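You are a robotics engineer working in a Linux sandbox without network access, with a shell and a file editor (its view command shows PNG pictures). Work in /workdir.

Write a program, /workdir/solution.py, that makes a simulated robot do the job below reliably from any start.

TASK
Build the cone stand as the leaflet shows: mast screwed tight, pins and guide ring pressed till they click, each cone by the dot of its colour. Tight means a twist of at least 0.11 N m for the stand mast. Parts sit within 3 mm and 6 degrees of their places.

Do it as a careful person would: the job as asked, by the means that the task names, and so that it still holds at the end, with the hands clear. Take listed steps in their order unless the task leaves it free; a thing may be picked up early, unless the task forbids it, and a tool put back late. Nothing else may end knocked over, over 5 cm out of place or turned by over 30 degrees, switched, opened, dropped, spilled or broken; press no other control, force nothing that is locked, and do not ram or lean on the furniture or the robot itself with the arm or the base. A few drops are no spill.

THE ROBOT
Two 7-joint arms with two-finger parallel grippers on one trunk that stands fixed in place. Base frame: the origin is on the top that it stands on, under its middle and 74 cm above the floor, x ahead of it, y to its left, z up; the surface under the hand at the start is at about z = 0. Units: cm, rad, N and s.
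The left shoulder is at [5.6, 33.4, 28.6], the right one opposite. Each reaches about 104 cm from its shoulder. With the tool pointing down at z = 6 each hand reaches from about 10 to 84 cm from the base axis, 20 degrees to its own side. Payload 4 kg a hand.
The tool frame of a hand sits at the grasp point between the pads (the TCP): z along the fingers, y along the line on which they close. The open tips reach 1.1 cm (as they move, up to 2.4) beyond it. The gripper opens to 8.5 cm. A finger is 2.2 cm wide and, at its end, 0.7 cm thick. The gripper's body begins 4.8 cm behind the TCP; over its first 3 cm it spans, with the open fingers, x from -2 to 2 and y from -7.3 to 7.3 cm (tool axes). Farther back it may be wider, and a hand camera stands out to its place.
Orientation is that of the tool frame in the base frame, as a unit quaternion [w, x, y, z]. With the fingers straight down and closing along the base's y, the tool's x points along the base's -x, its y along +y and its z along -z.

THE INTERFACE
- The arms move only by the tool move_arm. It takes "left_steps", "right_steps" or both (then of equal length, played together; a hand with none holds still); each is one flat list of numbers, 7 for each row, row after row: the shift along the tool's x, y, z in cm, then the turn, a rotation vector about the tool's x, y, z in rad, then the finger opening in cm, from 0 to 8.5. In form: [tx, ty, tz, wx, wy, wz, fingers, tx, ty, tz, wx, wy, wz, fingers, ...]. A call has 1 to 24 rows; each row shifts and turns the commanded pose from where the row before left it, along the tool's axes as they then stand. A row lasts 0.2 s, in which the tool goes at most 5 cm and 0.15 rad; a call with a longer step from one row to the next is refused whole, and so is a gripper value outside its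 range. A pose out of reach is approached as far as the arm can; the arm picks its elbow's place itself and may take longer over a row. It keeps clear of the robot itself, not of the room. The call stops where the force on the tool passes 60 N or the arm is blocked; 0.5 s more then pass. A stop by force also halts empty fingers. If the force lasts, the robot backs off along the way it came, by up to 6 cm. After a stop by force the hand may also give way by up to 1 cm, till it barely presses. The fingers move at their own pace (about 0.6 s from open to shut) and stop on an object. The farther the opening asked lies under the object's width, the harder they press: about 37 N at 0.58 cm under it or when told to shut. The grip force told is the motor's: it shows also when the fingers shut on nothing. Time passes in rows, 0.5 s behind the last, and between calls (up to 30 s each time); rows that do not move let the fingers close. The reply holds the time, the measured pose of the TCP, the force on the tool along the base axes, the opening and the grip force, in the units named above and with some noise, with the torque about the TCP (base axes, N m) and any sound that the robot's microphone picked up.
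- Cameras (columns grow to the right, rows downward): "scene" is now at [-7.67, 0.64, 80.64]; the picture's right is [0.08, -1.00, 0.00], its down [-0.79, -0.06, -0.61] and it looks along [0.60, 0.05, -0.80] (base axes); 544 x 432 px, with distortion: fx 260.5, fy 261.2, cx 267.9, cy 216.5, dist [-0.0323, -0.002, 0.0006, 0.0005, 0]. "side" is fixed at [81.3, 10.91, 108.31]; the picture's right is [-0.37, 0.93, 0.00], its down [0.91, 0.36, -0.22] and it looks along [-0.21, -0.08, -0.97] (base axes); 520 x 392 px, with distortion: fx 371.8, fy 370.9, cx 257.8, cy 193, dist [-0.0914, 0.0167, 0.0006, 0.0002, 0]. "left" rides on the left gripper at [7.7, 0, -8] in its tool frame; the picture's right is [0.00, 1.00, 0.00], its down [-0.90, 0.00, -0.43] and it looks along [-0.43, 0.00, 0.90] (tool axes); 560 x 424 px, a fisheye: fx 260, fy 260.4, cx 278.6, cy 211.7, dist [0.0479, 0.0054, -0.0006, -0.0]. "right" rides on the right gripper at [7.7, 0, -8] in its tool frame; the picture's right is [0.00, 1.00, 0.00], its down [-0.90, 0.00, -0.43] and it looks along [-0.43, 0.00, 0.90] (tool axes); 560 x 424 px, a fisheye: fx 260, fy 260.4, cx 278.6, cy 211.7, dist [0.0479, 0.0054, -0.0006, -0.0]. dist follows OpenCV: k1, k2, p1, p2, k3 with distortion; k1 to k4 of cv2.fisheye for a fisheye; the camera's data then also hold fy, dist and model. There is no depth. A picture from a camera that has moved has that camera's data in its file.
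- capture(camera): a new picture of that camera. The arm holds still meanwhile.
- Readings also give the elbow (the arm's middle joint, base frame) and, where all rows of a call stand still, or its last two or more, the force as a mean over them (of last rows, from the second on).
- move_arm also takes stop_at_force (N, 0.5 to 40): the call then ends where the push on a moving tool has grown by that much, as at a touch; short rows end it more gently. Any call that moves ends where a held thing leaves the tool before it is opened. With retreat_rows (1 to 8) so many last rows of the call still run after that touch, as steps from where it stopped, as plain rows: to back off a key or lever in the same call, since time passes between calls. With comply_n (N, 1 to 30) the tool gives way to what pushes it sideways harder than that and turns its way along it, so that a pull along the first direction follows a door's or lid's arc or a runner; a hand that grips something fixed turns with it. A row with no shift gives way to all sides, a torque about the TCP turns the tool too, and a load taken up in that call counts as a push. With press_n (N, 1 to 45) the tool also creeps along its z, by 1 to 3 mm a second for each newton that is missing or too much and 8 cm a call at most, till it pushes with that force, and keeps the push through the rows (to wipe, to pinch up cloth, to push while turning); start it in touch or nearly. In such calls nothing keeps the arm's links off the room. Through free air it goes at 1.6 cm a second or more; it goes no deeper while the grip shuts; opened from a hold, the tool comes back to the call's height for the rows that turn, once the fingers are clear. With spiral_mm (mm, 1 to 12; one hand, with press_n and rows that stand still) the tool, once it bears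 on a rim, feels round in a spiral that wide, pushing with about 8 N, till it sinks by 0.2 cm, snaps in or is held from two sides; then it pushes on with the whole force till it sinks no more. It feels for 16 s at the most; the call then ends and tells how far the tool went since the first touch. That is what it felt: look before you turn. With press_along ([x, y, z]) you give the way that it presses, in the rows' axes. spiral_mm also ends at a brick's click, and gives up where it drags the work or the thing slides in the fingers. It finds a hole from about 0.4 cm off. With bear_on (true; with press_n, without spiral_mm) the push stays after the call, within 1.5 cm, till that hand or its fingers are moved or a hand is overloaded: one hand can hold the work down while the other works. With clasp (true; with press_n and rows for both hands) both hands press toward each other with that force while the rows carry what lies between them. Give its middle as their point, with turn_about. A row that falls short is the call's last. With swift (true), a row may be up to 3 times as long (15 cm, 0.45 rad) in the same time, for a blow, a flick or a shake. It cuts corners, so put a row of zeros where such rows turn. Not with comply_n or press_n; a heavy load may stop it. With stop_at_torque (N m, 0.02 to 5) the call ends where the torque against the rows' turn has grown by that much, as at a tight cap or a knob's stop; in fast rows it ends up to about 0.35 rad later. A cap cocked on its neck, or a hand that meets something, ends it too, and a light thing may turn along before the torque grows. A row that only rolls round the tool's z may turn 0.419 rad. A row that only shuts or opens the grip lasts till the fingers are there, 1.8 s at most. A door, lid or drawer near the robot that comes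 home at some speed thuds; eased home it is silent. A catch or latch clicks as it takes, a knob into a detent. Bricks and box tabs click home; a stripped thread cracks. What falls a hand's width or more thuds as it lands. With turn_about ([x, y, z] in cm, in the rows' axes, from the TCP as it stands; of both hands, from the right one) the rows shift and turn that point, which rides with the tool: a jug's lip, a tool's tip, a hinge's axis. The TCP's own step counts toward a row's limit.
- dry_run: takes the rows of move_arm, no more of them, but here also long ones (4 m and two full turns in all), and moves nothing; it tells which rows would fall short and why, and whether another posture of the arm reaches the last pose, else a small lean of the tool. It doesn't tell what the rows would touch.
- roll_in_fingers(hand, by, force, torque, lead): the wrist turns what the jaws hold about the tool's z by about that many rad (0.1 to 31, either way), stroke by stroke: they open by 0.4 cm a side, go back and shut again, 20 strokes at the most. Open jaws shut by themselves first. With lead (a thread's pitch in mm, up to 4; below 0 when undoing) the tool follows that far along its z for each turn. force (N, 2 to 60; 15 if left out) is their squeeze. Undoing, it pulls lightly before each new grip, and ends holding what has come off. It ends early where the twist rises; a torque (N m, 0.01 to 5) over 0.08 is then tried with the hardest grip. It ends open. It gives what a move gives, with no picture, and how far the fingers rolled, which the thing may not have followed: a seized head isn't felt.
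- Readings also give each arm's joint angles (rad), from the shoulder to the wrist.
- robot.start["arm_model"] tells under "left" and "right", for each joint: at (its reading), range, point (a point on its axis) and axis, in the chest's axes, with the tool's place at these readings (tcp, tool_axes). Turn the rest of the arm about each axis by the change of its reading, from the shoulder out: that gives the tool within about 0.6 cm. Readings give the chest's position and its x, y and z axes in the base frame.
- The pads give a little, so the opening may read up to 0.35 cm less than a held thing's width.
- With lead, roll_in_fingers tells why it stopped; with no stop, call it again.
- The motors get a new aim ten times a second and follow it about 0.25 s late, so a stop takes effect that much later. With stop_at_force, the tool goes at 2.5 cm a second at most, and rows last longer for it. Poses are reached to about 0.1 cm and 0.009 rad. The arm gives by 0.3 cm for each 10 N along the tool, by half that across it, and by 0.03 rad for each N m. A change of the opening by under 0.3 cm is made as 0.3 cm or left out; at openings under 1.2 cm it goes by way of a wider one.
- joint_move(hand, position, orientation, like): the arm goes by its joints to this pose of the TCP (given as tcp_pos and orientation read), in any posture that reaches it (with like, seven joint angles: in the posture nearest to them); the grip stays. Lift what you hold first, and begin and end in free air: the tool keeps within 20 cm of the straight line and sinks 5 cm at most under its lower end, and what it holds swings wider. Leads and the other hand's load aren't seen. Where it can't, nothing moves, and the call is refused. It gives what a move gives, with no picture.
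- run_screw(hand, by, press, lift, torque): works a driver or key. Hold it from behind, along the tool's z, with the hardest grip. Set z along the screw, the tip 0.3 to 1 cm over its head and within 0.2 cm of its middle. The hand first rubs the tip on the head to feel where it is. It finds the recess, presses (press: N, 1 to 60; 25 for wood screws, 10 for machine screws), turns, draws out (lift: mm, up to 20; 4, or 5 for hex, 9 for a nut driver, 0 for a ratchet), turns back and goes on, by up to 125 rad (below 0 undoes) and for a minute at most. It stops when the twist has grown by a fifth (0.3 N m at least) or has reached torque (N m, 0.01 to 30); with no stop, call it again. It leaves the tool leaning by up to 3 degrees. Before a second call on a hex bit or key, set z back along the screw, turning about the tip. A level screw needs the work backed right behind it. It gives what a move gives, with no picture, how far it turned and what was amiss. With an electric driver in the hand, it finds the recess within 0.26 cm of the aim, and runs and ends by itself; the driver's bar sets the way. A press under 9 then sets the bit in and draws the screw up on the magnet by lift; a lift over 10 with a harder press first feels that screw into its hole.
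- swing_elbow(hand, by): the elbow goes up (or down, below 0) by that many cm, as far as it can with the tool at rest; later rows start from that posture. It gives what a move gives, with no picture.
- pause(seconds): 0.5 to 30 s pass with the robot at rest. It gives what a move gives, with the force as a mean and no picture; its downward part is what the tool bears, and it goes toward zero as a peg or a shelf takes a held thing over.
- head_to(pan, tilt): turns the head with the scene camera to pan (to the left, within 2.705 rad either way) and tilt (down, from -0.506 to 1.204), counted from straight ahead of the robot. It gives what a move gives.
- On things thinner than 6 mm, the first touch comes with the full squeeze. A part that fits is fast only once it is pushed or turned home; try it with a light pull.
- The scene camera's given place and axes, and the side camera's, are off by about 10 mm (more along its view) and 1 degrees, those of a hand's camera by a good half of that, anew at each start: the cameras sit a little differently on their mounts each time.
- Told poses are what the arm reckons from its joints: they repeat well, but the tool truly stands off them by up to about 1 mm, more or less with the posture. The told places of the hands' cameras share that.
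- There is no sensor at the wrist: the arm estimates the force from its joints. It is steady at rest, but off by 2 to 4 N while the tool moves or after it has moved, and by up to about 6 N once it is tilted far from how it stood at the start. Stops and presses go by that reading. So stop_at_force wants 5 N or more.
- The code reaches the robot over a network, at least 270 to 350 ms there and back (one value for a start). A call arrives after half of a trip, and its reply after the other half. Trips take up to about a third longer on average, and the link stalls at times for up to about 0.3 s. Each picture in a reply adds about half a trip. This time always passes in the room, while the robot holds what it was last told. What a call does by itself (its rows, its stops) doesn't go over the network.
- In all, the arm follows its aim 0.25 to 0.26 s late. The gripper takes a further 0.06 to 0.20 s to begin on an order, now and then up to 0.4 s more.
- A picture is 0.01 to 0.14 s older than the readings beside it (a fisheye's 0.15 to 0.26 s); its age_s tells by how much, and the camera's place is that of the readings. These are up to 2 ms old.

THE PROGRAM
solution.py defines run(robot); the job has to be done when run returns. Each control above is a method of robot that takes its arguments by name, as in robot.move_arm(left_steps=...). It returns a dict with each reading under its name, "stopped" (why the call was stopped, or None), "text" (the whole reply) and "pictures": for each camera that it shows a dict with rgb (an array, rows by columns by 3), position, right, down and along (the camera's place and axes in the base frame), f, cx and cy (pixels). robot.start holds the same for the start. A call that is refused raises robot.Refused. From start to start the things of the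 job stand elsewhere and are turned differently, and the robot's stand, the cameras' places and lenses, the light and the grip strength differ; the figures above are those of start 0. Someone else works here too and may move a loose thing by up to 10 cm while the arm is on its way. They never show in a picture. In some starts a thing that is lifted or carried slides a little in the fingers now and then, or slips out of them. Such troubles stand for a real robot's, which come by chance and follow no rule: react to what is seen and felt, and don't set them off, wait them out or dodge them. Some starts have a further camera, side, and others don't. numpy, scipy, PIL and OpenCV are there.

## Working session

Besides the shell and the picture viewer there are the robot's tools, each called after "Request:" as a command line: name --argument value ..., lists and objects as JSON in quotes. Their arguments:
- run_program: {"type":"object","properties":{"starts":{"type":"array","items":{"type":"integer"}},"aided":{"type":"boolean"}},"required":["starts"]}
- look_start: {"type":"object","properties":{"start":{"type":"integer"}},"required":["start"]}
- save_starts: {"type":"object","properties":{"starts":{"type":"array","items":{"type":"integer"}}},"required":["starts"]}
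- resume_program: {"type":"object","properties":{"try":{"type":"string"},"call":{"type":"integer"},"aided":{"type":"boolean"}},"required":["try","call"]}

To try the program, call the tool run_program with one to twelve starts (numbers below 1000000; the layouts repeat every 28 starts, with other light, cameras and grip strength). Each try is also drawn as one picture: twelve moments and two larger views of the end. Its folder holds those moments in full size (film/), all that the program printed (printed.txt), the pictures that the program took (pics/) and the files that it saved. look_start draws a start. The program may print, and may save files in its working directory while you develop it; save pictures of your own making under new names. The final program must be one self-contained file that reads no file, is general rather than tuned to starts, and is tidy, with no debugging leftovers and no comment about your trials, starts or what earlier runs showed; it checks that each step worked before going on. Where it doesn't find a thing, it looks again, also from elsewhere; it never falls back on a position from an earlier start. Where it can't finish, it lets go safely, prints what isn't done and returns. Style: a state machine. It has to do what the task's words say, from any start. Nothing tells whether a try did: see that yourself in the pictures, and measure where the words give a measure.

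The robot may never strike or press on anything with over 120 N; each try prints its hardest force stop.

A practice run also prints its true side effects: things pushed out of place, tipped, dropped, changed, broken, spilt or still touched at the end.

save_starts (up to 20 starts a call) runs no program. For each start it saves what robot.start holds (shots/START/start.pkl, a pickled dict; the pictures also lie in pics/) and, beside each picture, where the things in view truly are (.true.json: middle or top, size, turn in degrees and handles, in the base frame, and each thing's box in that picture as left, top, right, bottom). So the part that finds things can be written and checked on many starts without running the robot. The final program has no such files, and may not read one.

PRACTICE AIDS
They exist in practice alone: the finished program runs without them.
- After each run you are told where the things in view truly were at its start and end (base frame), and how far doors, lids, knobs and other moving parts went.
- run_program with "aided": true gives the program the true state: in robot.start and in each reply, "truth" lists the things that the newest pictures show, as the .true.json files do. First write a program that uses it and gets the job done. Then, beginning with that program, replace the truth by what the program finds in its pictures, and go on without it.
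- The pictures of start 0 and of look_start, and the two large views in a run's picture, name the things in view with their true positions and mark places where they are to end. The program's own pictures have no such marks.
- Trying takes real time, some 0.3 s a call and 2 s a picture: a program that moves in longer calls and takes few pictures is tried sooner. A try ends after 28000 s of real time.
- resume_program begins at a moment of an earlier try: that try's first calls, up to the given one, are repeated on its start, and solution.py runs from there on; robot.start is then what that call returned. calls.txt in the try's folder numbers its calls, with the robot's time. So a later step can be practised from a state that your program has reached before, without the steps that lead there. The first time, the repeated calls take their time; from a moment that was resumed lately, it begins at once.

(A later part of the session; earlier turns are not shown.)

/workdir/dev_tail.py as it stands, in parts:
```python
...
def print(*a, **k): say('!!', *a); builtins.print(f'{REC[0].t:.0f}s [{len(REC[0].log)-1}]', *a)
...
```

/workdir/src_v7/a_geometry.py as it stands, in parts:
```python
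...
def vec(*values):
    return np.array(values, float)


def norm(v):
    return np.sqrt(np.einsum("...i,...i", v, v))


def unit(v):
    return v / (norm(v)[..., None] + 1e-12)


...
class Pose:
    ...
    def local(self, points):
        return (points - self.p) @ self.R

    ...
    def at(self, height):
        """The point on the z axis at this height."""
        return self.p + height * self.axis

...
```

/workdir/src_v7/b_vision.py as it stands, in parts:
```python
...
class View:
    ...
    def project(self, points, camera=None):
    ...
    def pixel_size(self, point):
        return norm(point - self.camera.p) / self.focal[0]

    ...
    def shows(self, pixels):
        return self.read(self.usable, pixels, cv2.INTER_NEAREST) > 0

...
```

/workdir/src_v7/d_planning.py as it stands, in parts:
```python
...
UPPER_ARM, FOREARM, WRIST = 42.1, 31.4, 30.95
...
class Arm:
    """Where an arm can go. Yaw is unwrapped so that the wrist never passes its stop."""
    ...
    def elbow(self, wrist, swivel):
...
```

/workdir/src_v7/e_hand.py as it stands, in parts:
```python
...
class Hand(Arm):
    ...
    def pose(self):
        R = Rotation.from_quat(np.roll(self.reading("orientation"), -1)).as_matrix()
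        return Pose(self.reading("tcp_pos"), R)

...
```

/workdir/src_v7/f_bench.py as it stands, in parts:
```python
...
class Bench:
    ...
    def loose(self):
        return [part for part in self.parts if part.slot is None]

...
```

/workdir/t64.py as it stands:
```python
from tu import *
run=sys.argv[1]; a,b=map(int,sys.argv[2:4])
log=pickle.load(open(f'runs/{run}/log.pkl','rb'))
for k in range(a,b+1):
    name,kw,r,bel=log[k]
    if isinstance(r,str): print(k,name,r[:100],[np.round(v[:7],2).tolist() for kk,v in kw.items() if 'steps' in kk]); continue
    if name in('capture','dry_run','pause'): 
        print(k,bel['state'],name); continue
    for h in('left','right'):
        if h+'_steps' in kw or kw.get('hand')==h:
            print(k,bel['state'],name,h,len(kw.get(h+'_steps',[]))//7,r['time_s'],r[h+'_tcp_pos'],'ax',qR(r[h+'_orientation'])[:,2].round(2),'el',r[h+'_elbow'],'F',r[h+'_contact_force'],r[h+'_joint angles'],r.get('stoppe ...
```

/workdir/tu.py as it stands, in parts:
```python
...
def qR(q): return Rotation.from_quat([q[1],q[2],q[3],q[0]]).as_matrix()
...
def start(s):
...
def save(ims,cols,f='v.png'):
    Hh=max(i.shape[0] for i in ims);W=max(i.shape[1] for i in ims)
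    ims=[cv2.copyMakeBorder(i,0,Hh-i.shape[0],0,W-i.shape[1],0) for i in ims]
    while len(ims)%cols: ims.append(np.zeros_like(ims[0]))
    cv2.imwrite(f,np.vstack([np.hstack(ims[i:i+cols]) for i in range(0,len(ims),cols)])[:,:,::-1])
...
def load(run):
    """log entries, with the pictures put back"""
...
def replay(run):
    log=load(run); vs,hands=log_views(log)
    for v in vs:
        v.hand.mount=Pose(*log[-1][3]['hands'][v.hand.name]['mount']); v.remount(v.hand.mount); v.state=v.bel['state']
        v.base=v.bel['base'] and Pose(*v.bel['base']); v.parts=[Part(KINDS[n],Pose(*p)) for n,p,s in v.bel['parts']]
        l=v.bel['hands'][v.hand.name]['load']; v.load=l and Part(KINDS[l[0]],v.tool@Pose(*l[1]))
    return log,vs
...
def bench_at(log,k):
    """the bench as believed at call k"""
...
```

```bash
cd /workdir; export OMP_NUM_THREADS=1 OPENBLAS_NUM_THREADS=1; python t64.py 026_start135 640 657 | cut -c1-230;  python t64.py 026_start135 708 722| cut -c1-230; python t64.py 026_start135 262 290| cut -c1-230; python - <<'E'
import pickle
d=pickle.load(open('shots/0/start.pkl','rb'))
for j in d['arm_model']['left']['joints'] if 'joints' in d['arm_model']['left'] else d['arm_model']['left']: print(j)
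print(d['arm_model']['left'])
E
```

```text
640 enter move_arm right 13 1256.8 [40.25, -6.37, 17.23] ax [ 0. -0. -1.] el [34.91, -35.3, 59.11] F [1.0, -1.5, 0.4] [-0.045, 0.775, -1.21, 1.733, 0.784, 1.206, 0.977]  
641 insert move_arm right 20 1261.9 [40.21, -6.31, 11.09] ax [ 0.01 -0.   -1.  ] el [37.19, -33.81, 56.8] F [1.4, 0.5, 3.9] [0.003, 0.85, -1.108, 1.813, 0.881, 1.07, 0.902] stopped in row 20 (right hand): the force on the tool cha
642 settle pause
643 settle capture
644 release move_arm right 2 1265.5 [40.28, -6.29, 11.09] ax [ 0.01 -0.   -1.  ] el [37.19, -33.81, 56.8] F [1.1, 1.1, 3.8] [0.002, 0.85, -1.108, 1.812, 0.881, 1.07, 0.904]  
645 release move_arm right 4 1267.1 [40.24, -6.35, 16.06] ax [ 0.01 -0.   -1.  ] el [35.09, -34.9, 59.01] F [0.1, 0.1, -0.4] [-0.033, 0.778, -1.176, 1.751, 0.789, 1.168, 0.974]  
646 verify pause
647 verify capture
648 approach dry_run
649 approach move_arm right 24 1275.7 [39.41, -48.8, 30.63] ax [ 0.01 -0.05 -1.  ] el [9.6, -40.29, 69.89] F [1.7, 0.4, 0.6] [-1.025, 0.204, -0.744, 1.693, 0.19, 1.279, 0.19]  
650 approach move_arm right 7 1277.9 [36.09, -62.02, 32.96] ax [-0.01 -0.   -1.  ] el [10.41, -44.71, 68.8] F [1.9, -0.3, -0.1] [-1.157, 0.309, -0.545, 1.464, 0.168, 1.415, -0.138]  
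651 approach dry_run
652 approach dry_run
653 approach dry_run
654 approach dry_run
655 approach dry_run
656 approach dry_run
657 approach dry_run
708 survey dry_run
709 survey move_arm left 9 1344.2 [50.33, 47.07, 24.48] ax [-0.  0. -1.] el [21.51, 59.3, 57.6] F [0.6, 0.3, 1.6] [-1.004, 0.826, -1.389, 1.496, -2.33, -1.491, 2.361]  
710 survey pause
711 survey capture
712 survey dry_run
713 survey move_arm left 6 1348.5 [32.15, 50.93, 22.57] ax [-0.25 -0.17 -0.95] el [9.69, 64.2, 56.6] F [1.2, -0.8, 1.6] [-1.417, 0.857, -1.508, 1.744, -2.503, -1.613, 2.517]  
714 survey pause
715 survey capture
716 approach dry_run
717 approach dry_run
718 approach dry_run
719 approach dry_run
720 approach dry_run
721 approach dry_run
722 approach dry_run
262 survey capture
263 survey dry_run
264 survey move_arm left 6 564.7 [17.02, 7.02, 23.48] ax [-0.1   0.28 -0.96] el [7.61, 22.29, 69.2] F [0.7, 0.4, 1.5] [1.475, 0.255, 0.365, 1.874, -0.054, 1.328, -1.487]  
265 survey pause
266 survey capture
267 approach dry_run
268 approach move_arm left 17 575.0 [36.15, 61.91, 33.02] ax [ 0.  0. -1.] el [21.09, 34.6, 67.9] F [0.5, -1.6, 1.2] [-0.052, 0.354, 1.025, 1.504, -0.304, 1.454, 0.34]  
269 approach dry_run
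270 approach move_arm right 24 582.5 [20.59, 21.2, 13.24] ax [ 0. -0. -1.] el [29.09, -7.61, 52.89] F [0.9, -2.4, 0.3] [0.855, 0.967, -0.979, 1.304, 0.801, 1.278, -0.803]  
271 approach move_arm right 1 583.7 [20.53, 21.16, 13.19] ax [-0.  0. -1.] el [29.3, -7.79, 52.91] F [2.8, -1.7, 0.2] [0.85, 0.965, -0.983, 1.311, 0.799, 1.271, -0.801]  
272 approach pause
273 approach capture
274 grasp move_arm right 1 587.4 [20.36, 21.26, 13.21] ax [-0.  0. -1.] el [29.18, -7.69, 52.91] F [1.8, -1.8, 0.7] [0.853, 0.967, -0.983, 1.307, 0.798, 1.271, -0.803]  
275 grasp move_arm right 16 591.4 [20.51, 21.15, 5.29] ax [-0.  0. -1.] el [30.39, -5.7, 49.4] F [0.5, -0.8, -0.5] [0.864, 1.066, -0.916, 1.381, 0.876, 1.122, -0.857]  
276 grasp move_arm right 1 592.4 [20.51, 21.28, 5.23] ax [-0.  0. -1.] el [30.31, -5.58, 49.3] F [0.8, -0.8, -0.6] [0.866, 1.068, -0.915, 1.377, 0.878, 1.122, -0.857]  
277 grasp move_arm right 1 593.5 [20.53, 21.17, 5.26] ax [-0.  0. -1.] el [30.4, -5.71, 49.39] F [-0.5, -0.4, -1.3] [0.864, 1.066, -0.915, 1.382, 0.878, 1.121, -0.859]  
278 grasp move_arm right 2 595.1 [20.53, 21.17, 5.26] ax [-0.  0. -1.] el [30.4, -5.71, 49.39] F [-0.5, -0.5, -0.9] [0.864, 1.066, -0.915, 1.381, 0.878, 1.121, -0.859]  
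279 grasp move_arm right 5 596.9 [20.55, 21.22, 10.2] ax [-0.  0. -1.] el [29.81, -6.99, 51.62] F [1.2, -1.1, -0.4] [0.852, 1.004, -0.962, 1.34, 0.829, 1.213, -0.824]  
280 carry dry_run
281 carry move_arm right 20 603.1 [54.43, -6.29, 8.56] ax [-0.  0. -1.] el [41.52, -32.5, 51.22] F [1.4, -0.4, 1.4] [0.037, 1.016, -0.958, 1.388, 0.85, 1.175, -0.316]  
282 examine pause
283 examine capture
284 examine dry_run
285 examine move_arm left 24 613.2 [44.23, 10.55, 19.14] ax [ 0.74 -0.02 -0.67] el [-3.09, 5.31, 58.9] F [1.5, -0.2, 2.9] [1.925, 0.75, 1.461, 2.412, 1.07, -0.227, -0.876]  
286 examine move_arm left 7 619.4 [41.22, 1.66, 15.99] ax [ 0.81 -0.05 -0.58] el [-4.19, 4.59, 58.0] F [0.3, -1.7, 3.0] [1.943, 0.785, 1.016, 2.314, -1.133, -0.234, 1.258]  
287 recover move_arm left 10 622.2 [37.15, 1.94, 18.92] ax [ 0.81 -0.05 -0.58] el [-7.99, 9.29, 60.39] F [1.0, -1.3, 0.8] [2.136, 0.698, 1.105, 2.337, -1.712, -0.262, 1.826]  
288 examine pause
289 examine capture
290 examine dry_run
at
range
point
axis
slides
tcp
tool_axes
{'at': [-0.75747, 0.51295, -1.23342, 1.69873, 0.50213, 1.29364, 2.56197], 'range': [[-3.05433, 3.05433], [-2.19911, 2.19911], [-3.05433, 3.05433], [0.03491, 2.53073], [-3.05433, 3.05433], [-2.04204, 2.04204], [-3.05433, 3.05433]], 'point': [[6.0, 33.0, -12.83], [5.63, 33.39, 0.0], [12.69, 40.95, 18.33], [19.96, 47.53, 36.96], [36.51, 36.04, 31.58], [45.03, 30.45, 28.69], [45.04, 30.42, 11.95]], 'axis': [[0.0, 0.0, -1.0], [-0.6871, 0.7265, 0.0], [0.3566, 0.3372, 0.8713], [0.3699, 0.8054, -0.4631], [0.8054, -0.5264, -0.2723], [0.5471, 0.837, 0.0], [0.0012, -0.0008, -1.0]], 'slides': [False, False, False, False, False, False, False], 'tcp': [45.06, 30.41, -2.26], 'tool_axes': [[-1.0, -0.0007, -0.0012], [-0.0007, 1.0, -0.0008], [0.0012, -0.0008, -1.0]]}
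```

```bash
cd /workdir; export OMP_NUM_THREADS=1 OPENBLAS_NUM_THREADS=1; cat > t67.py <<'E'
from tu import *
import collections
rows=[]
for d in sorted(glob.glob('runs/02[0-9]_*')):
    if not os.path.exists(d+'/log.pkl'): continue
    log=pickle.load(open(d+'/log.pkl','rb')); ev=[]
    for k,(name,kw,r,bel) in enumerate(log):
        if name!='move_arm' or isinstance(r,str): continue
        for h in('left','right'):
            if h+'_steps' in kw:
                j=r[h+'_joint angles']; a=Arm(h); P=Pose(r[h+'_tcp_pos'],qR(r[h+'_orientation'])); w=(P.p-WRIST*P.axis)[None]
                bend=np.arccos(np.sum(unit(w-a.elbow(w,0.4))*P.axis))
                rows.append((bend,j[5],norm(w-a.shoulder)[0],*j))
                if j[5]<0.3 or j[1]<0 or abs(j[0])>2.0: ev.append((k,h[0],bel['state'],j[0],j[1],j[5],round(bend,2),round(norm(w-a.shoulder)[0])))
    if ev: print(d,len(ev),ev[:3])
rows=np.array(rows); print(np.percentile(rows,[0.1,1,5,50,95,99,99.9],axis=0).round(2))
E
python t67.py
```

```text
runs/020_start104 1 [(225, 'r', 'examine', 0.997, 0.293, 0.29, np.float64(0.79), 34)]
runs/020_start92 5 [(154, 'l', 'steady', 0.086, 0.632, -0.134, np.float64(0.17), 34), (155, 'l', 'steady', 0.127, 0.745, -0.264, np.float64(0.27), 33), (156, 'l', 'steady', 0.12, 0.752, -0.288, np.float64(0.29), 33)]
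runs/020_start99 4 [(155, 'l', 'steady', -0.056, 0.827, 0.284, np.float64(0.3), 45), (156, 'l', 'steady', -0.037, 0.904, 0.201, np.float64(0.22), 44), (157, 'l', 'steady', -0.044, 0.908, 0.187, np.float64(0.21), 44)]
runs/021_start105 1 [(283, 'r', 'examine', -0.763, 0.824, 0.18, np.float64(0.4), 37)]
runs/021_start108 3 [(1, 'l', 'overlook', 2.059, -0.744, 1.728, np.float64(1.45), 51), (4, 'l', 'overlook', 1.614, -0.325, 1.421, np.float64(1.44), 53), (5, 'l', 'overlook', 1.681, -0.344, 1.421, np.float64(1.44), 55)]
runs/021_start109 1 [(307, 'r', 'examine', 1.168, 0.168, 0.267, np.float64(0.74), 32)]
runs/021_start113 5 [(373, 'r', 'approach', 0.037, 1.101, 0.246, np.float64(0.36), 56), (376, 'r', 'grasp', 0.031, 1.103, 0.232, np.float64(0.35), 56), (377, 'r', 'grasp', 0.003, 1.246, 0.148, np.float64(0.34), 56)]
runs/023_start108 3 [(1, 'l', 'overlook', 2.059, -0.744, 1.728, np.float64(1.45), 51), (4, 'l', 'overlook', 1.614, -0.323, 1.417, np.float64(1.43), 53), (5, 'l', 'overlook', 1.672, -0.349, 1.428, np.float64(1.45), 55)]
runs/023_start109 6 [(141, 'l', 'approach', 0.04, 0.578, -0.281, np.float64(0.38), 35), (144, 'l', 'grasp', 0.031, 0.578, -0.279, np.float64(0.37), 35), (145, 'l', 'grasp', 0.094, 0.744, -0.469, np.float64(0.51), 35)]
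runs/023_start112 1 [(505, 'l', 'survey', 0.119, 0.288, 0.209, np.float64(0.41), 38)]
runs/023_start115 1 [(281, 'r', 'examine', -0.583, 0.841, 0.243, np.float64(0.4), 43)]
runs/023_start116 3 [(291, 'r', 'set_aside', 0.003, 0.436, 0.298, np.float64(0.49), 29), (292, 'r', 'set_aside', -0.017, 0.485, 0.239, np.float64(0.46), 28), (293, 'r', 'set_aside', -0.019, 0.485, 0.239, np.float64(0.46), 28)]
runs/023_start118 8 [(305, 'l', 'grasp', -0.19, 1.114, 0.215, np.float64(0.4), 47), (306, 'l', 'grasp', -0.19, 1.117, 0.209, np.float64(0.39), 47), (307, 'l', 'grasp', -0.195, 1.121, 0.197, np.float64(0.39), 47)]
runs/023_start120 17 [(157, 'l', 'steady', 0.143, 0.618, -0.136, np.float64(0.16), 34), (158, 'l', 'steady', 0.244, 0.728, -0.291, np.float64(0.27), 34), (159, 'l', 'recover', 0.11, 0.602, -0.192, np.float64(0.19), 32)]
runs/024_start108 3 [(1, 'l', 'overlook', 2.059, -0.744, 1.728, np.float64(1.45), 51), (4, 'l', 'overlook', 1.614, -0.325, 1.421, np.float64(1.43), 53), (5, 'l', 'overlook', 1.686, -0.342, 1.422, np.float64(1.45), 55)]
runs/024_start120 13 [(156, 'l', 'steady', 0.164, 0.614, -0.147, np.float64(0.17), 34), (159, 'l', 'steady', 0.243, 0.712, -0.279, np.float64(0.27), 34), (160, 'l', 'steady', 0.232, 0.716, -0.288, np.float64(0.27), 34)]
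runs/024_start122 3 [(1, 'l', 'overlook', 2.34, -0.824, 1.726, np.float64(1.41), 53), (4, 'l', 'overlook', 1.621, -0.363, 1.426, np.float64(1.43), 53), (5, 'l', 'overlook', 1.656, -0.347, 1.422, np.float64(1.44), 55)]
runs/024_start124 2 [(157, 'l', 'steady', -0.056, 0.934, 0.271, np.float64(0.29), 47), (158, 'l', 'steady', -0.061, 0.937, 0.26, np.float64(0.28), 47)]
runs/025_start127 7 [(158, 'l', 'steady', 0.009, 0.794, 0.286, np.float64(0.29), 45), (161, 'l', 'steady', 0.009, 0.878, 0.201, np.float64(0.21), 45), (162, 'l', 'steady', -0.002, 0.885, 0.19, np.float64(0.21), 44)]
runs/025_start129 15 [(362, 'l', 'align', 0.147, 0.7, 0.272, np.float64(0.34), 42), (363, 'l', 'enter', 0.171, 0.721, 0.236, np.float64(0.32), 42), (364, 'l', 'insert', 0.178, 0.728, 0.229, np.float64(0.31), 42)]
runs/025_start130 1 [(243, 'r', 'examine', 0.552, 0.188, 0.29, np.float64(0.66), 34)]
runs/026_start135 93 [(285, 'l', 'examine', 1.925, 0.75, -0.227, np.float64(1.05), 29), (286, 'l', 'examine', 1.943, 0.785, -0.234, np.float64(1.26), 32), (287, 'l', 'recover', 2.136, 0.698, -0.262, np.float64(1.3), 32)]
runs/026_start136 13 [(363, 'r', 'carry', -0.202, 1.173, -0.522, np.float64(0.7), 33), (371, 'r', 'align', -0.199, 1.222, -0.543, np.float64(0.73), 33), (372, 'r', 'align', -0.201, 1.22, -0.541, np.float64(0.73), 33)]
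runs/026_start137 15 [(392, 'l', 'set_aside', -0.12, 0.485, 0.206, np.float64(0.39), 28), (393, 'l', 'set_aside', -0.145, 0.543, 0.136, np.float64(0.37), 27), (394, 'l', 'set_aside', -0.145, 0.543, 0.136, np.float64(0.37), 27)]
runs/026_start138 1 [(303, 'r', 'examine', 0.332, 0.136, 0.157, np.float64(0.53), 30)]
[[ 2.800e-01 -1.470e+00  2.820e+01 -1.550e+00  5.000e-02 -1.770e+00
   5.800e-01 -2.620e+00 -1.470e+00 -2.650e+00]
 [ 4.100e-01  2.400e-01  3.636e+01 -1.390e+00  1.400e-01 -1.470e+00
   7.200e-01 -1.000e+00  2.400e-01 -2.270e+00]
 [ 7.000e-01  6.500e-01  4.258e+01 -8.600e-01  2.600e-01 -1.150e+00
   9.000e-01 -4.900e-01  6.500e-01 -1.880e+00]
 [ 1.120e+00  1.130e+00  5.514e+01  1.900e-01  7.500e-01 -3.000e-01
   1.460e+00  1.800e-01  1.130e+00 -2.300e-01]
 [ 1.470e+00  1.480e+00  6.675e+01  8.600e-01  1.150e+00  5.200e-01
   1.940e+00  9.500e-01  1.480e+00  1.380e+00]
 [ 1.580e+00  1.620e+00  6.937e+01  1.130e+00  1.330e+00  8.900e-01
   2.150e+00  1.390e+00  1.620e+00  2.010e+00]
 [ 1.850e+00  1.780e+00  7.080e+01  1.610e+00  1.750e+00  1.310e+00
   2.410e+00  1.780e+00  1.780e+00  2.650e+00]]
```

```bash
cd /workdir; export OMP_NUM_THREADS=1 OPENBLAS_NUM_THREADS=1; cat > t68.py <<'E'
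from tu import *
ims=[]
for run,k0,k1,pt in (('026_start132',205,376,(64.1,13.8,0.6)),('026_start134',320,428,(52.5,16.3,1.2)),('026_start117',735,800,(32.3,-51.6,1.5))):
    log,vs=replay(run); pt=vec(*pt)
    c=[v for v in vs if k0<v.k<=k1 and v.shows(v.project(pt[None]))[0]]
    c.sort(key=lambda v:v.pixel_size(pt))
    for v in c[:3]:
        u=v.project(pt); im=cv2.getRectSubPix(v.rgb,(200,200),tuple(map(float,u))); im=cv2.resize(im,None,fx=2,fy=2,interpolation=cv2.INTER_CUBIC); cv2.putText(im,f'{run[-3:]} {v.k}',(5,20),0,0.7,(255,0,0),2); ims.append(im)
    b=bench_at(log,k1); print(run,b.base.p,np.degrees(b.base.yaw),[(p.kind.name,b.base.local(p.pose.p).round(1),b.base.local(p.pose.at(p.kind.length)).round(1)) for p in b.loose() if not p.upright])
save(ims,3)
E
python t68.py; sed -n 150,180p runs/026_start117/dev.txt | cut -c1-200; grep -v "  fit " runs/026_start117/dev.txt | sed -n 4,22p | cut -c1-200
```

```text
026_start132 [57.40173911  2.73828733  0.        ] 0.8623681492566577 [('pin', array([ 2.5, 10.6,  0.8]), array([11.3, 11.3,  0.3]))]
026_start134 [55.49838591 -8.40915244  0.        ] 80.61076575311988 [('pin', array([27.4,  4.3,  1.5]), array([20.4,  9.5,  1. ]))]
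026_start117 [49.81241534 -6.0855702   0.        ] 0.2280614188901178 []
      [433]  {'press_n': 16}   at [-0.04, 0.03, 0.56] ax [-0.011, 0.006] F [2.4, -3.2, 14.2] op 0.79
   902s [433] cpu  0.0 click 
   908s [436] cpu  0.0 release 
      fit seated pin x1 share 0.94 moved [-0.01, 0.02, -0.0] [-0.1, -0.3, 0.0] ERR [0.03, -0.02, -0.0] tilt 0/0
   909s [438] cpu  0.1 verify base [49.78, -6.13, 0.0] 0.2
   909s [438] cpu  0.6 choose holder at [60.12, -31.25, 2.55] right cost 0.5 lean 0 -> [54.8, -11.11, 2.1]
      fit_resting holder x1 share 0.72  moved [0.01, 0.04, -0.0] [-0.0, -0.0, -0.0] ERR [0.03, -0.02, -0.06] tilt 0/0 was ERR [0.02, -0.05, -0.05] 
   920s [444] cpu  0.2 approach [60.13, -31.22, 2.54]
   929s [449] cpu  0.0 grasp op 2.2 in hand [-0.02, -0.02, 4.28] axis [-0.002, 0.004, -1.0] base [49.78, -6.13, 0.0] 0.2
!! DROP holder at [56.24, -16.58, 14.94]
      [451]   dropped on purpose  
   934s [451] cpu  0.2 carry 
!! carry: the holder has left the fingers
   934s [451] cpu  0.0 recover 
  1131s [579] cpu 78.2 survey 13: red  [45.1, -29.5, 5.5] | yell [52.4, -47.6, 5.6] | gree [50.1, -22.8, 5.5] | blue [46.6, -38.5, 5.5] | hold [59.3, -46.4, 2.6] | hold [58.3, -23.4, 2.5] | hold [62.5
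  1131s [579] cpu  0.5 choose holder at [62.51, -38.88, 2.59] right cost 0.5 lean 0 -> [54.8, -11.11, 2.1]
      fit_resting holder x1 share 0.89  moved [0.01, -0.01, -0.01] [0.0, -0.0, 0.0] ERR [0.02, 0.0, -0.02] tilt 0/0 was ERR [0.01, 0.02, -0.01] 
  1170s [585] cpu  0.2 approach [62.52, -38.9, 2.58]
  1178s [590] cpu  0.0 grasp op 2.38 in hand [0.0, 0.0, 4.26] axis [0.006, -0.001, -1.0] base [49.78, -6.13, 0.0] 0.2
  1183s [592] cpu  0.1 carry 
      fit_held holder x1 share 0.82  moved [-0.01, -0.0, 0.03] [-0.0, 0.0, 0.0] ERR [0.0, -0.03, 0.03] tilt 0/0 was ERR [0.01, -0.03, 0.0] 
  1184s [594] cpu  0.4 examine op 2.38 in hand [-0.01, 0.01, 4.23] axis [0.006, -0.001, -1.0] base [49.81, -6.05, 0.0] 0.2
      [595]     at [-0.01, 0.04, 10.04] ax [0.0, -0.001] F [-0.2, -1.4, 0.9] op 2.38
  1186s [595] cpu  0.0 align 
      [596]  {'stop_at_force': 6}   at [0.03, 0.03, 8.6] ax [0.0, 0.001] F [-1.2, -1.2, 1.2] op 2.38
  1190s [596] cpu  0.0 enter 
      [597]  {'stop_at_force': 6}   at [0.04, 0.01, 2.11] ax [0.0, 0.001] F [-1.3, -2.7, 5.2] op 2.38
  1194s [597] cpu  0.0 insert 
      fit settle holder x1 share 0.81 moved [-0.01, -0.0, -0.0] [0.0, 0.1, -0.0] ERR [-0.03, -0.03, -0.0] tilt 0/0
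      [600]     at [0.05, 0.05, 2.1] ax [0.001, 0.001] F [-0.2, -2.7, 4.6] op 2.38
  1198s [600] cpu  0.2 settle 
   166s [114] cpu  0.2 choose mast at [59.69, 20.07, 2.09] left cost 0.1 lean 90 -> [49.86, -6.15, 2.3]
      fit_resting mast x1 share 0.86  moved [-0.0, -0.01, 0.01] [-0.0, 0.0, -0.0] ERR [0.08, 0.06, -0.01] tilt 90/90 was ERR [0.09, 0.07, -0.01] 
   184s [118] cpu  0.3 approach [59.68, 20.06, 2.09]
   193s [122] cpu  0.0 grasp op 1.55 in hand [-10.2, -0.03, 1.51] axis [1.0, 0.003, -0.003] base [49.86, -6.15, 0.0] -0.3
DROPS [np.str_('mast'), np.str_('pin'), np.str_('ring'), np.str_('holder')]
!! DROP mast at [57.32, 15.38, 12.35]
      [124]   dropped on purpose thud 
   198s [124] cpu  0.0 hand_over op 0.0 in hand [-10.2, -0.03, 1.51] axis [1.0, 0.003, -0.003] base [49.86, -6.15, 0.0] -0.3
!! hand_over: the mast has left the fingers
   198s [124] cpu  0.0 recover 
   220s [140] cpu  2.8 survey 14: red  [45.1, -29.5, 5.5] | yell [52.4, -47.6, 5.5] | gree [50.0, -22.8, 5.5] | blue [46.6, -38.5, 5.5] | guid [46.0, 20.3, 1.8] | pin [51.5, 33.0, 5.1] | pin [55.7, 32
   220s [140] cpu  0.2 choose mast at [58.22, 14.76, 2.05] left cost 0.1 lean 90 -> [49.86, -6.15, 2.3]
      fit_resting mast x1 share 0.79  moved [-0.02, -0.05, -0.01] [-0.0, 0.0, -0.0] ERR [0.1, -0.09, 0.44] tilt 90/88 was ERR [0.12, -0.04, 0.45] 
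   228s [144] cpu  0.3 approach [58.2, 14.71, 2.04]
      [146]  {'stop_at_force': 9} touch  
   233s [146] cpu  0.0 grasp 
!! grasp: the fingers met something on their way to the mast
   236s [147] cpu  0.0 recover 
   260s [163] cpu  2.2 survey 14: red  [45.1, -29.5, 5.5] | yell [52.4, -47.6, 5.5] | gree [50.0, -22.8, 5.5] | blue [46.6, -38.5, 5.5] | guid [46.0, 20.3, 1.8] | pin [51.5, 33.0, 5.1] | pin [55.7, 32
```

View /workdir/v.png

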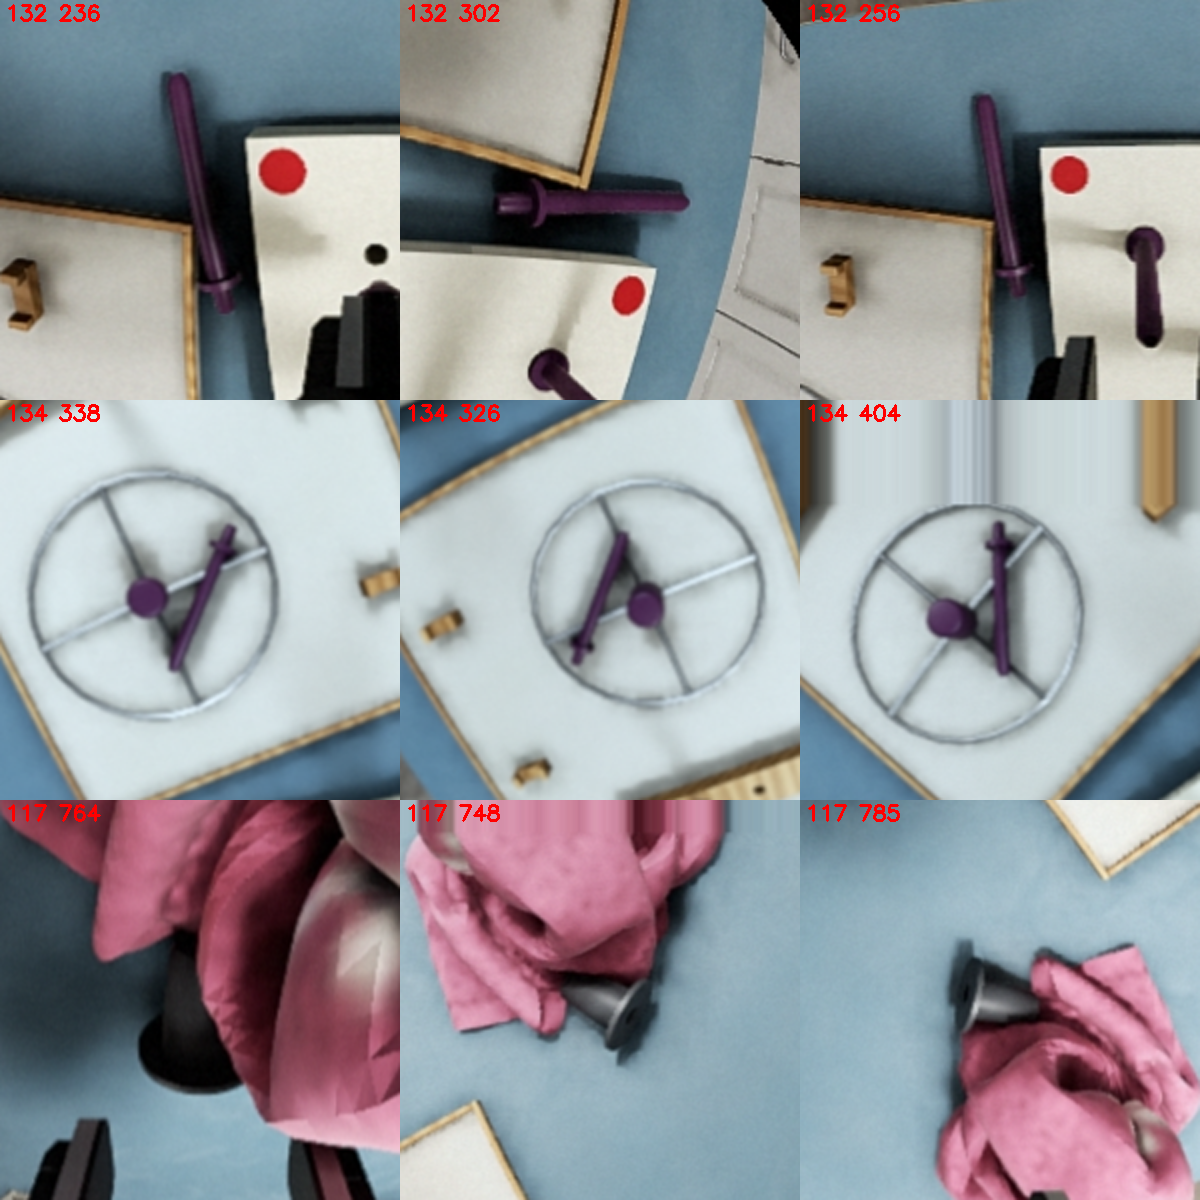

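```bash
cd /workdir; export OMP_NUM_THREADS=1 OPENBLAS_NUM_THREADS=1; grep -v "  fit " runs/026_start117/dev.txt | sed -n '22,62p' | cut -c1-190;  grep -v "  fit " runs/026_start117/dev.txt | sed -n '/1408s .731. cpu  1.3/,+22p' | cut -c1-200; python t64.py 026_start117 735 744 | cut -c1-260
```

```text
   260s [163] cpu  2.2 survey 14: red  [45.1, -29.5, 5.5] | yell [52.4, -47.6, 5.5] | gree [50.0, -22.8, 5.5] | blue [46.6, -38.5, 5.5] | guid [46.0, 20.3, 1.8] | pin [51.5, 33.0, 5.1] | pin
   260s [163] cpu  0.2 choose mast at [58.29, 14.74, 1.69] left cost 1.2 lean 90 -> [49.86, -6.15, 2.3]
      fit_resting mast x1 share 0.78  moved [-0.18, 0.24, 0.0] [0.0, -0.0, -0.8] ERR [0.08, 0.05, 0.1] tilt 90/88 was ERR [0.19, -0.06, 0.09] 
   266s [167] cpu  0.3 approach [58.18, 14.85, 1.7]
   276s [172] cpu  0.0 grasp op 1.44 in hand [-10.45, -0.01, 2.36] axis [1.0, 0.001, 0.005] base [49.86, -6.15, 0.0] -0.3
      fit_held mast x2 share 0.77  moved [-0.04, -0.56, -0.3] [-2.1, -0.0, -0.0] ERR [-0.07, -0.2, 0.1] tilt 43/43 was ERR [-0.02, 0.09, 0.14] 
      [182]  {'stop_at_force': 9} stopped in row 1 (left hand): the held thing left the tool; the commanded pose is now the measured one thud 
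   294s [182] cpu  1.4 hand_over op 0.0 in hand [-10.26, 0.04, 2.97] axis [1.0, 0.001, -0.032] base [49.86, -6.15, 0.0] -0.3
!! hand_over: the fingers met the mast's head
   294s [182] cpu  0.0 recover 
   320s [200] cpu  3.2 survey 14: red  [45.1, -29.5, 5.5] | yell [52.4, -47.6, 5.5] | gree [50.1, -22.8, 5.6] | blue [46.6, -38.5, 5.5] | pin [51.5, 32.9, 5.1] | pin [55.6, 32.2, 5.2] | pin 
   320s [200] cpu  0.2 choose mast at [55.4, -2.07, 2.8] left cost 3.7 lean 90 -> [49.86, -6.15, 2.3]
      fit_resting mast x1 share 0.81  moved [-0.01, 0.01, -0.0] [-0.0, -0.0, -0.1] ERR [-0.03, -0.17, 0.1] tilt 90/88 was ERR [-0.0, -0.17, 0.1] 
   331s [204] cpu  0.3 approach [55.37, -2.07, 2.8]
   341s [209] cpu  0.0 grasp op 1.55 in hand [-10.21, 0.01, 1.68] axis [1.0, -0.001, -0.001] base [49.86, -6.15, 0.0] -0.3
      fit_held mast x2 share 0.81  moved [-0.02, -0.23, -0.19] [-1.2, -0.0, -0.0] ERR [-0.06, -0.16, 0.1] tilt 44/44 was ERR [-0.03, -0.09, 0.14] 
      fit_held mast x2 share 0.76  moved [0.05, 0.06, 0.03] [0.1, -0.0, -0.0] ERR [-0.0, -0.04, 0.15] tilt 44/44 was ERR [-0.05, -0.09, 0.13] 
   369s [227] cpu  2.5 hand_over op 2.2 in hand [0.07, 0.02, 18.81] axis [-0.0, -0.001, -1.0] base [49.86, -6.15, 0.0] -0.3
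   382s [232] cpu  0.1 carry 
      fit_held mast x2 share 0.85  moved [0.06, -0.08, -0.04] [-0.2, -0.0, 0.0] ERR [0.07, -0.05, 0.08] tilt 0/0 was ERR [0.03, -0.0, 0.12] 
   395s [239] cpu  1.2 examine op 2.2 in hand [-0.02, 0.0, 18.85] axis [0.003, 0.001, -1.0] base [49.86, -6.17, 0.0] -0.3
      [245]  {'stop_at_force': 6} touch  
   413s [248] cpu  0.9 steady 
      [249]     at [-0.02, -0.08, 4.08] ax [0.002, 0.005] F [-0.2, 0.3, 1.3] op 2.2
      [250]     at [0.04, -0.05, 4.12] ax [-0.001, 0.004] F [-0.1, 0.4, 1.4] op 2.2
   416s [250] cpu  0.0 align 
      [251]  {'stop_at_force': 6} touch  at [0.07, -0.08, 2.88] ax [-0.001, 0.004] F [-0.2, -0.8, 1.6] op 2.2
   420s [251] cpu  0.0 enter 
      [252]  {'stop_at_force': 6} touch  at [0.07, -0.08, 2.88] ax [-0.001, 0.004] F [-0.4, -1.1, 1.2] op 2.2
   421s [252] cpu  0.0 insert 
      [253]  {'press_n': 8, 'stop_at_torque': 0.22} stopped in row 21 (right hand): the torque grew by the amount asked; the commanded pose is now the measured one  at [-0.04, 0.05, 2.81] ax
   429s [254] cpu  0.0 start_thread 
      [258] roll_in_fingers    rolled 6.493
      [262] roll_in_fingers    rolled 6.493
      [267] roll_in_fingers    rolled 6.493
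      [272] roll_in_fingers  the twist at the wrist rose to the torque asked for  rolled 2.862
      [276] roll_in_fingers  the twist at the wrist rose to the torque asked for  rolled 0.035
   580s [276] cpu  0.9 tighten base [49.92, -6.13, 0.0] 0.0
   586s [279] cpu  0.0 release 
   587s [281] cpu  0.2 verify base [49.93, -6.12, 0.0] 0.1
   587s [281] cpu  2.1 choose pin at [43.12, 34.33, 5.1] left cost 2.0 lean 0 -> [54.94, -11.11, 0.6]
  1408s [731] cpu  1.3 choose holder at [56.32, -17.53, 1.92] right cost 3.9 lean 90 -> [44.79, -1.11, 2.1] SET [32.58, -41.65, 5.09]
      fit_resting holder x1 share 0.48  moved [-0.05, 0.29, -0.02] [0.0, -0.0, 0.4] ERR [0.06, 0.36, 0.31] tilt 108/115 was ERR [0.12, 0.07, 0.32] 
  1430s [735] cpu  0.5 approach [56.26, -17.24, 1.91]
  1440s [740] cpu  0.0 grasp op 2.45 in hand [-2.03, -0.01, 1.79] axis [1.0, 0.003, 0.001] base [49.81, -6.09, 0.0] 0.2
      [742]   stopped in row 22 (right hand): the held thing left the tool; the commanded pose is now the measured one  
  1446s [742] cpu  0.7 set_aside 
!! set_aside: the holder has left the fingers
  1449s [743] cpu  0.0 recover 
  1476s [760] cpu 17.0 survey 14: red  [45.1, -29.5, 5.5] | yell [52.4, -47.6, 5.6] | gree [50.1, -22.9, 5.7] | blue [46.6, -38.5, 5.5] | guid [49.7, 23.1, 1.8] | hold [32.3, -51.6, 1.5]L
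  1476s [760] cpu  1.2 choose holder at [32.3, -51.64, 1.51] right cost 0.7 lean 79 -> [44.79, -1.11, 2.1] SET [28.55, 29.05, 6.37]
      fit_resting holder x1 share 0.30  moved [-0.01, -0.07, 0.0] [-0.0, -0.0, 2.2] ERR [0.05, 0.03, -0.08] tilt 105/103 was ERR [-0.0, 0.06, -0.09] 
  1500s [764] cpu  0.3 approach [32.3, -51.64, 1.51]
!! approach: the holder is not where it was
  1504s [765] cpu  0.0 recover 
  1686s [893] cpu 51.8 survey 13: red  [45.1, -29.5, 5.5] | yell [52.4, -47.6, 5.6] | gree [50.1, -22.8, 5.5] | blue [46.7, -38.5, 5.6] | guid [49.6, 23.2, 1.8]
  1686s [893] cpu  0.0 choose holder at [32.3, -51.64, 1.51] right cost 0.7 lean 79 -> [44.79, -1.11, 2.1] SET [28.55, 29.05, 6.37]
!! choose: no holder is found within reach
  1686s [893] cpu  0.0 recover 
  1859s [1005] cpu 46.3 survey 13: red  [45.1, -29.5, 5.5] | yell [52.4, -47.6, 5.5] | gree [50.1, -22.8, 5.5] | blue [46.6, -38.5, 5.5] | guid [49.6, 23.2, 1.7]
  1859s [1005] cpu  0.0 choose holder at [32.3, -51.64, 1.51] right cost 0.7 lean 79 -> [44.79, -1.11, 2.1] SET [28.55, 29.05, 6.37]
!! choose: no holder is found within reach
  1859s [1005] cpu  0.0 recover 
  2043s [1117] cpu 54.4 survey 13: red  [45.1, -29.5, 5.5] | yell [52.4, -47.6, 5.5] | gree [50.1, -22.8, 5.5] | blue [46.6, -38.5, 5.5] | guid [49.6, 23.2, 1.7]
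735 approach capture
736 grasp move_arm right 1 1432.0 [56.69, -16.66, 9.63] ax [-0.19 -0.34 -0.92] el [37.3, -18.08, 52.39] F [-0.7, -2.3, -0.7] [0.461, 0.969, 0.042, 1.075, 0.201, 1.433, 1.213]  
737 grasp move_arm right 12 1435.3 [56.59, -16.54, 3.8] ax [-0.19 -0.34 -0.92] el [38.91, -17.3, 49.6] F [0.3, -1.3, 0.3] [0.461, 1.047, 0.038, 1.108, 0.206, 1.323, 1.185]  
738 grasp move_arm right 1 1436.4 [56.59, -16.69, 3.64] ax [-0.19 -0.34 -0.92] el [38.91, -17.3, 49.6] F [-0.6, -1.0, 1.0] [0.459, 1.047, 0.038, 1.112, 0.206, 1.321, 1.185]  
739 grasp move_arm right 2 1438.1 [56.61, -16.69, 3.58] ax [-0.19 -0.34 -0.92] el [39.0, -17.3, 49.51] F [0.3, -0.8, 0.7] [0.459, 1.049, 0.038, 1.112, 0.206, 1.319, 1.185]  
740 grasp move_arm right 5 1439.9 [56.54, -16.63, 8.68] ax [-0.19 -0.34 -0.92] el [37.61, -18.09, 52.1] F [0.7, -1.2, -2.5] [0.457, 0.977, 0.031, 1.087, 0.208, 1.412, 1.203]  
741 set_aside dry_run
742 set_aside move_arm right 22 1446.3 [32.47, -41.62, 10.0] ax [ 0.23  0.88 -0.42] el [18.29, -64.7, 53.3] F [-1.4, -0.2, 0.0] [-1.185, 0.944, -0.155, 1.981, -0.618, 1.232, 2.77] stopped in row 22 (right hand): the held thing left the tool; the commanded pose
743 recover move_arm right 11 1449.3 [31.26, -45.95, 12.08] ax [ 0.23  0.88 -0.42] el [16.4, -64.61, 54.4] F [-1.6, 0.5, -0.5] [-1.236, 0.913, -0.131, 1.876, -0.553, 1.37, 2.721]  
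744 survey dry_run
```

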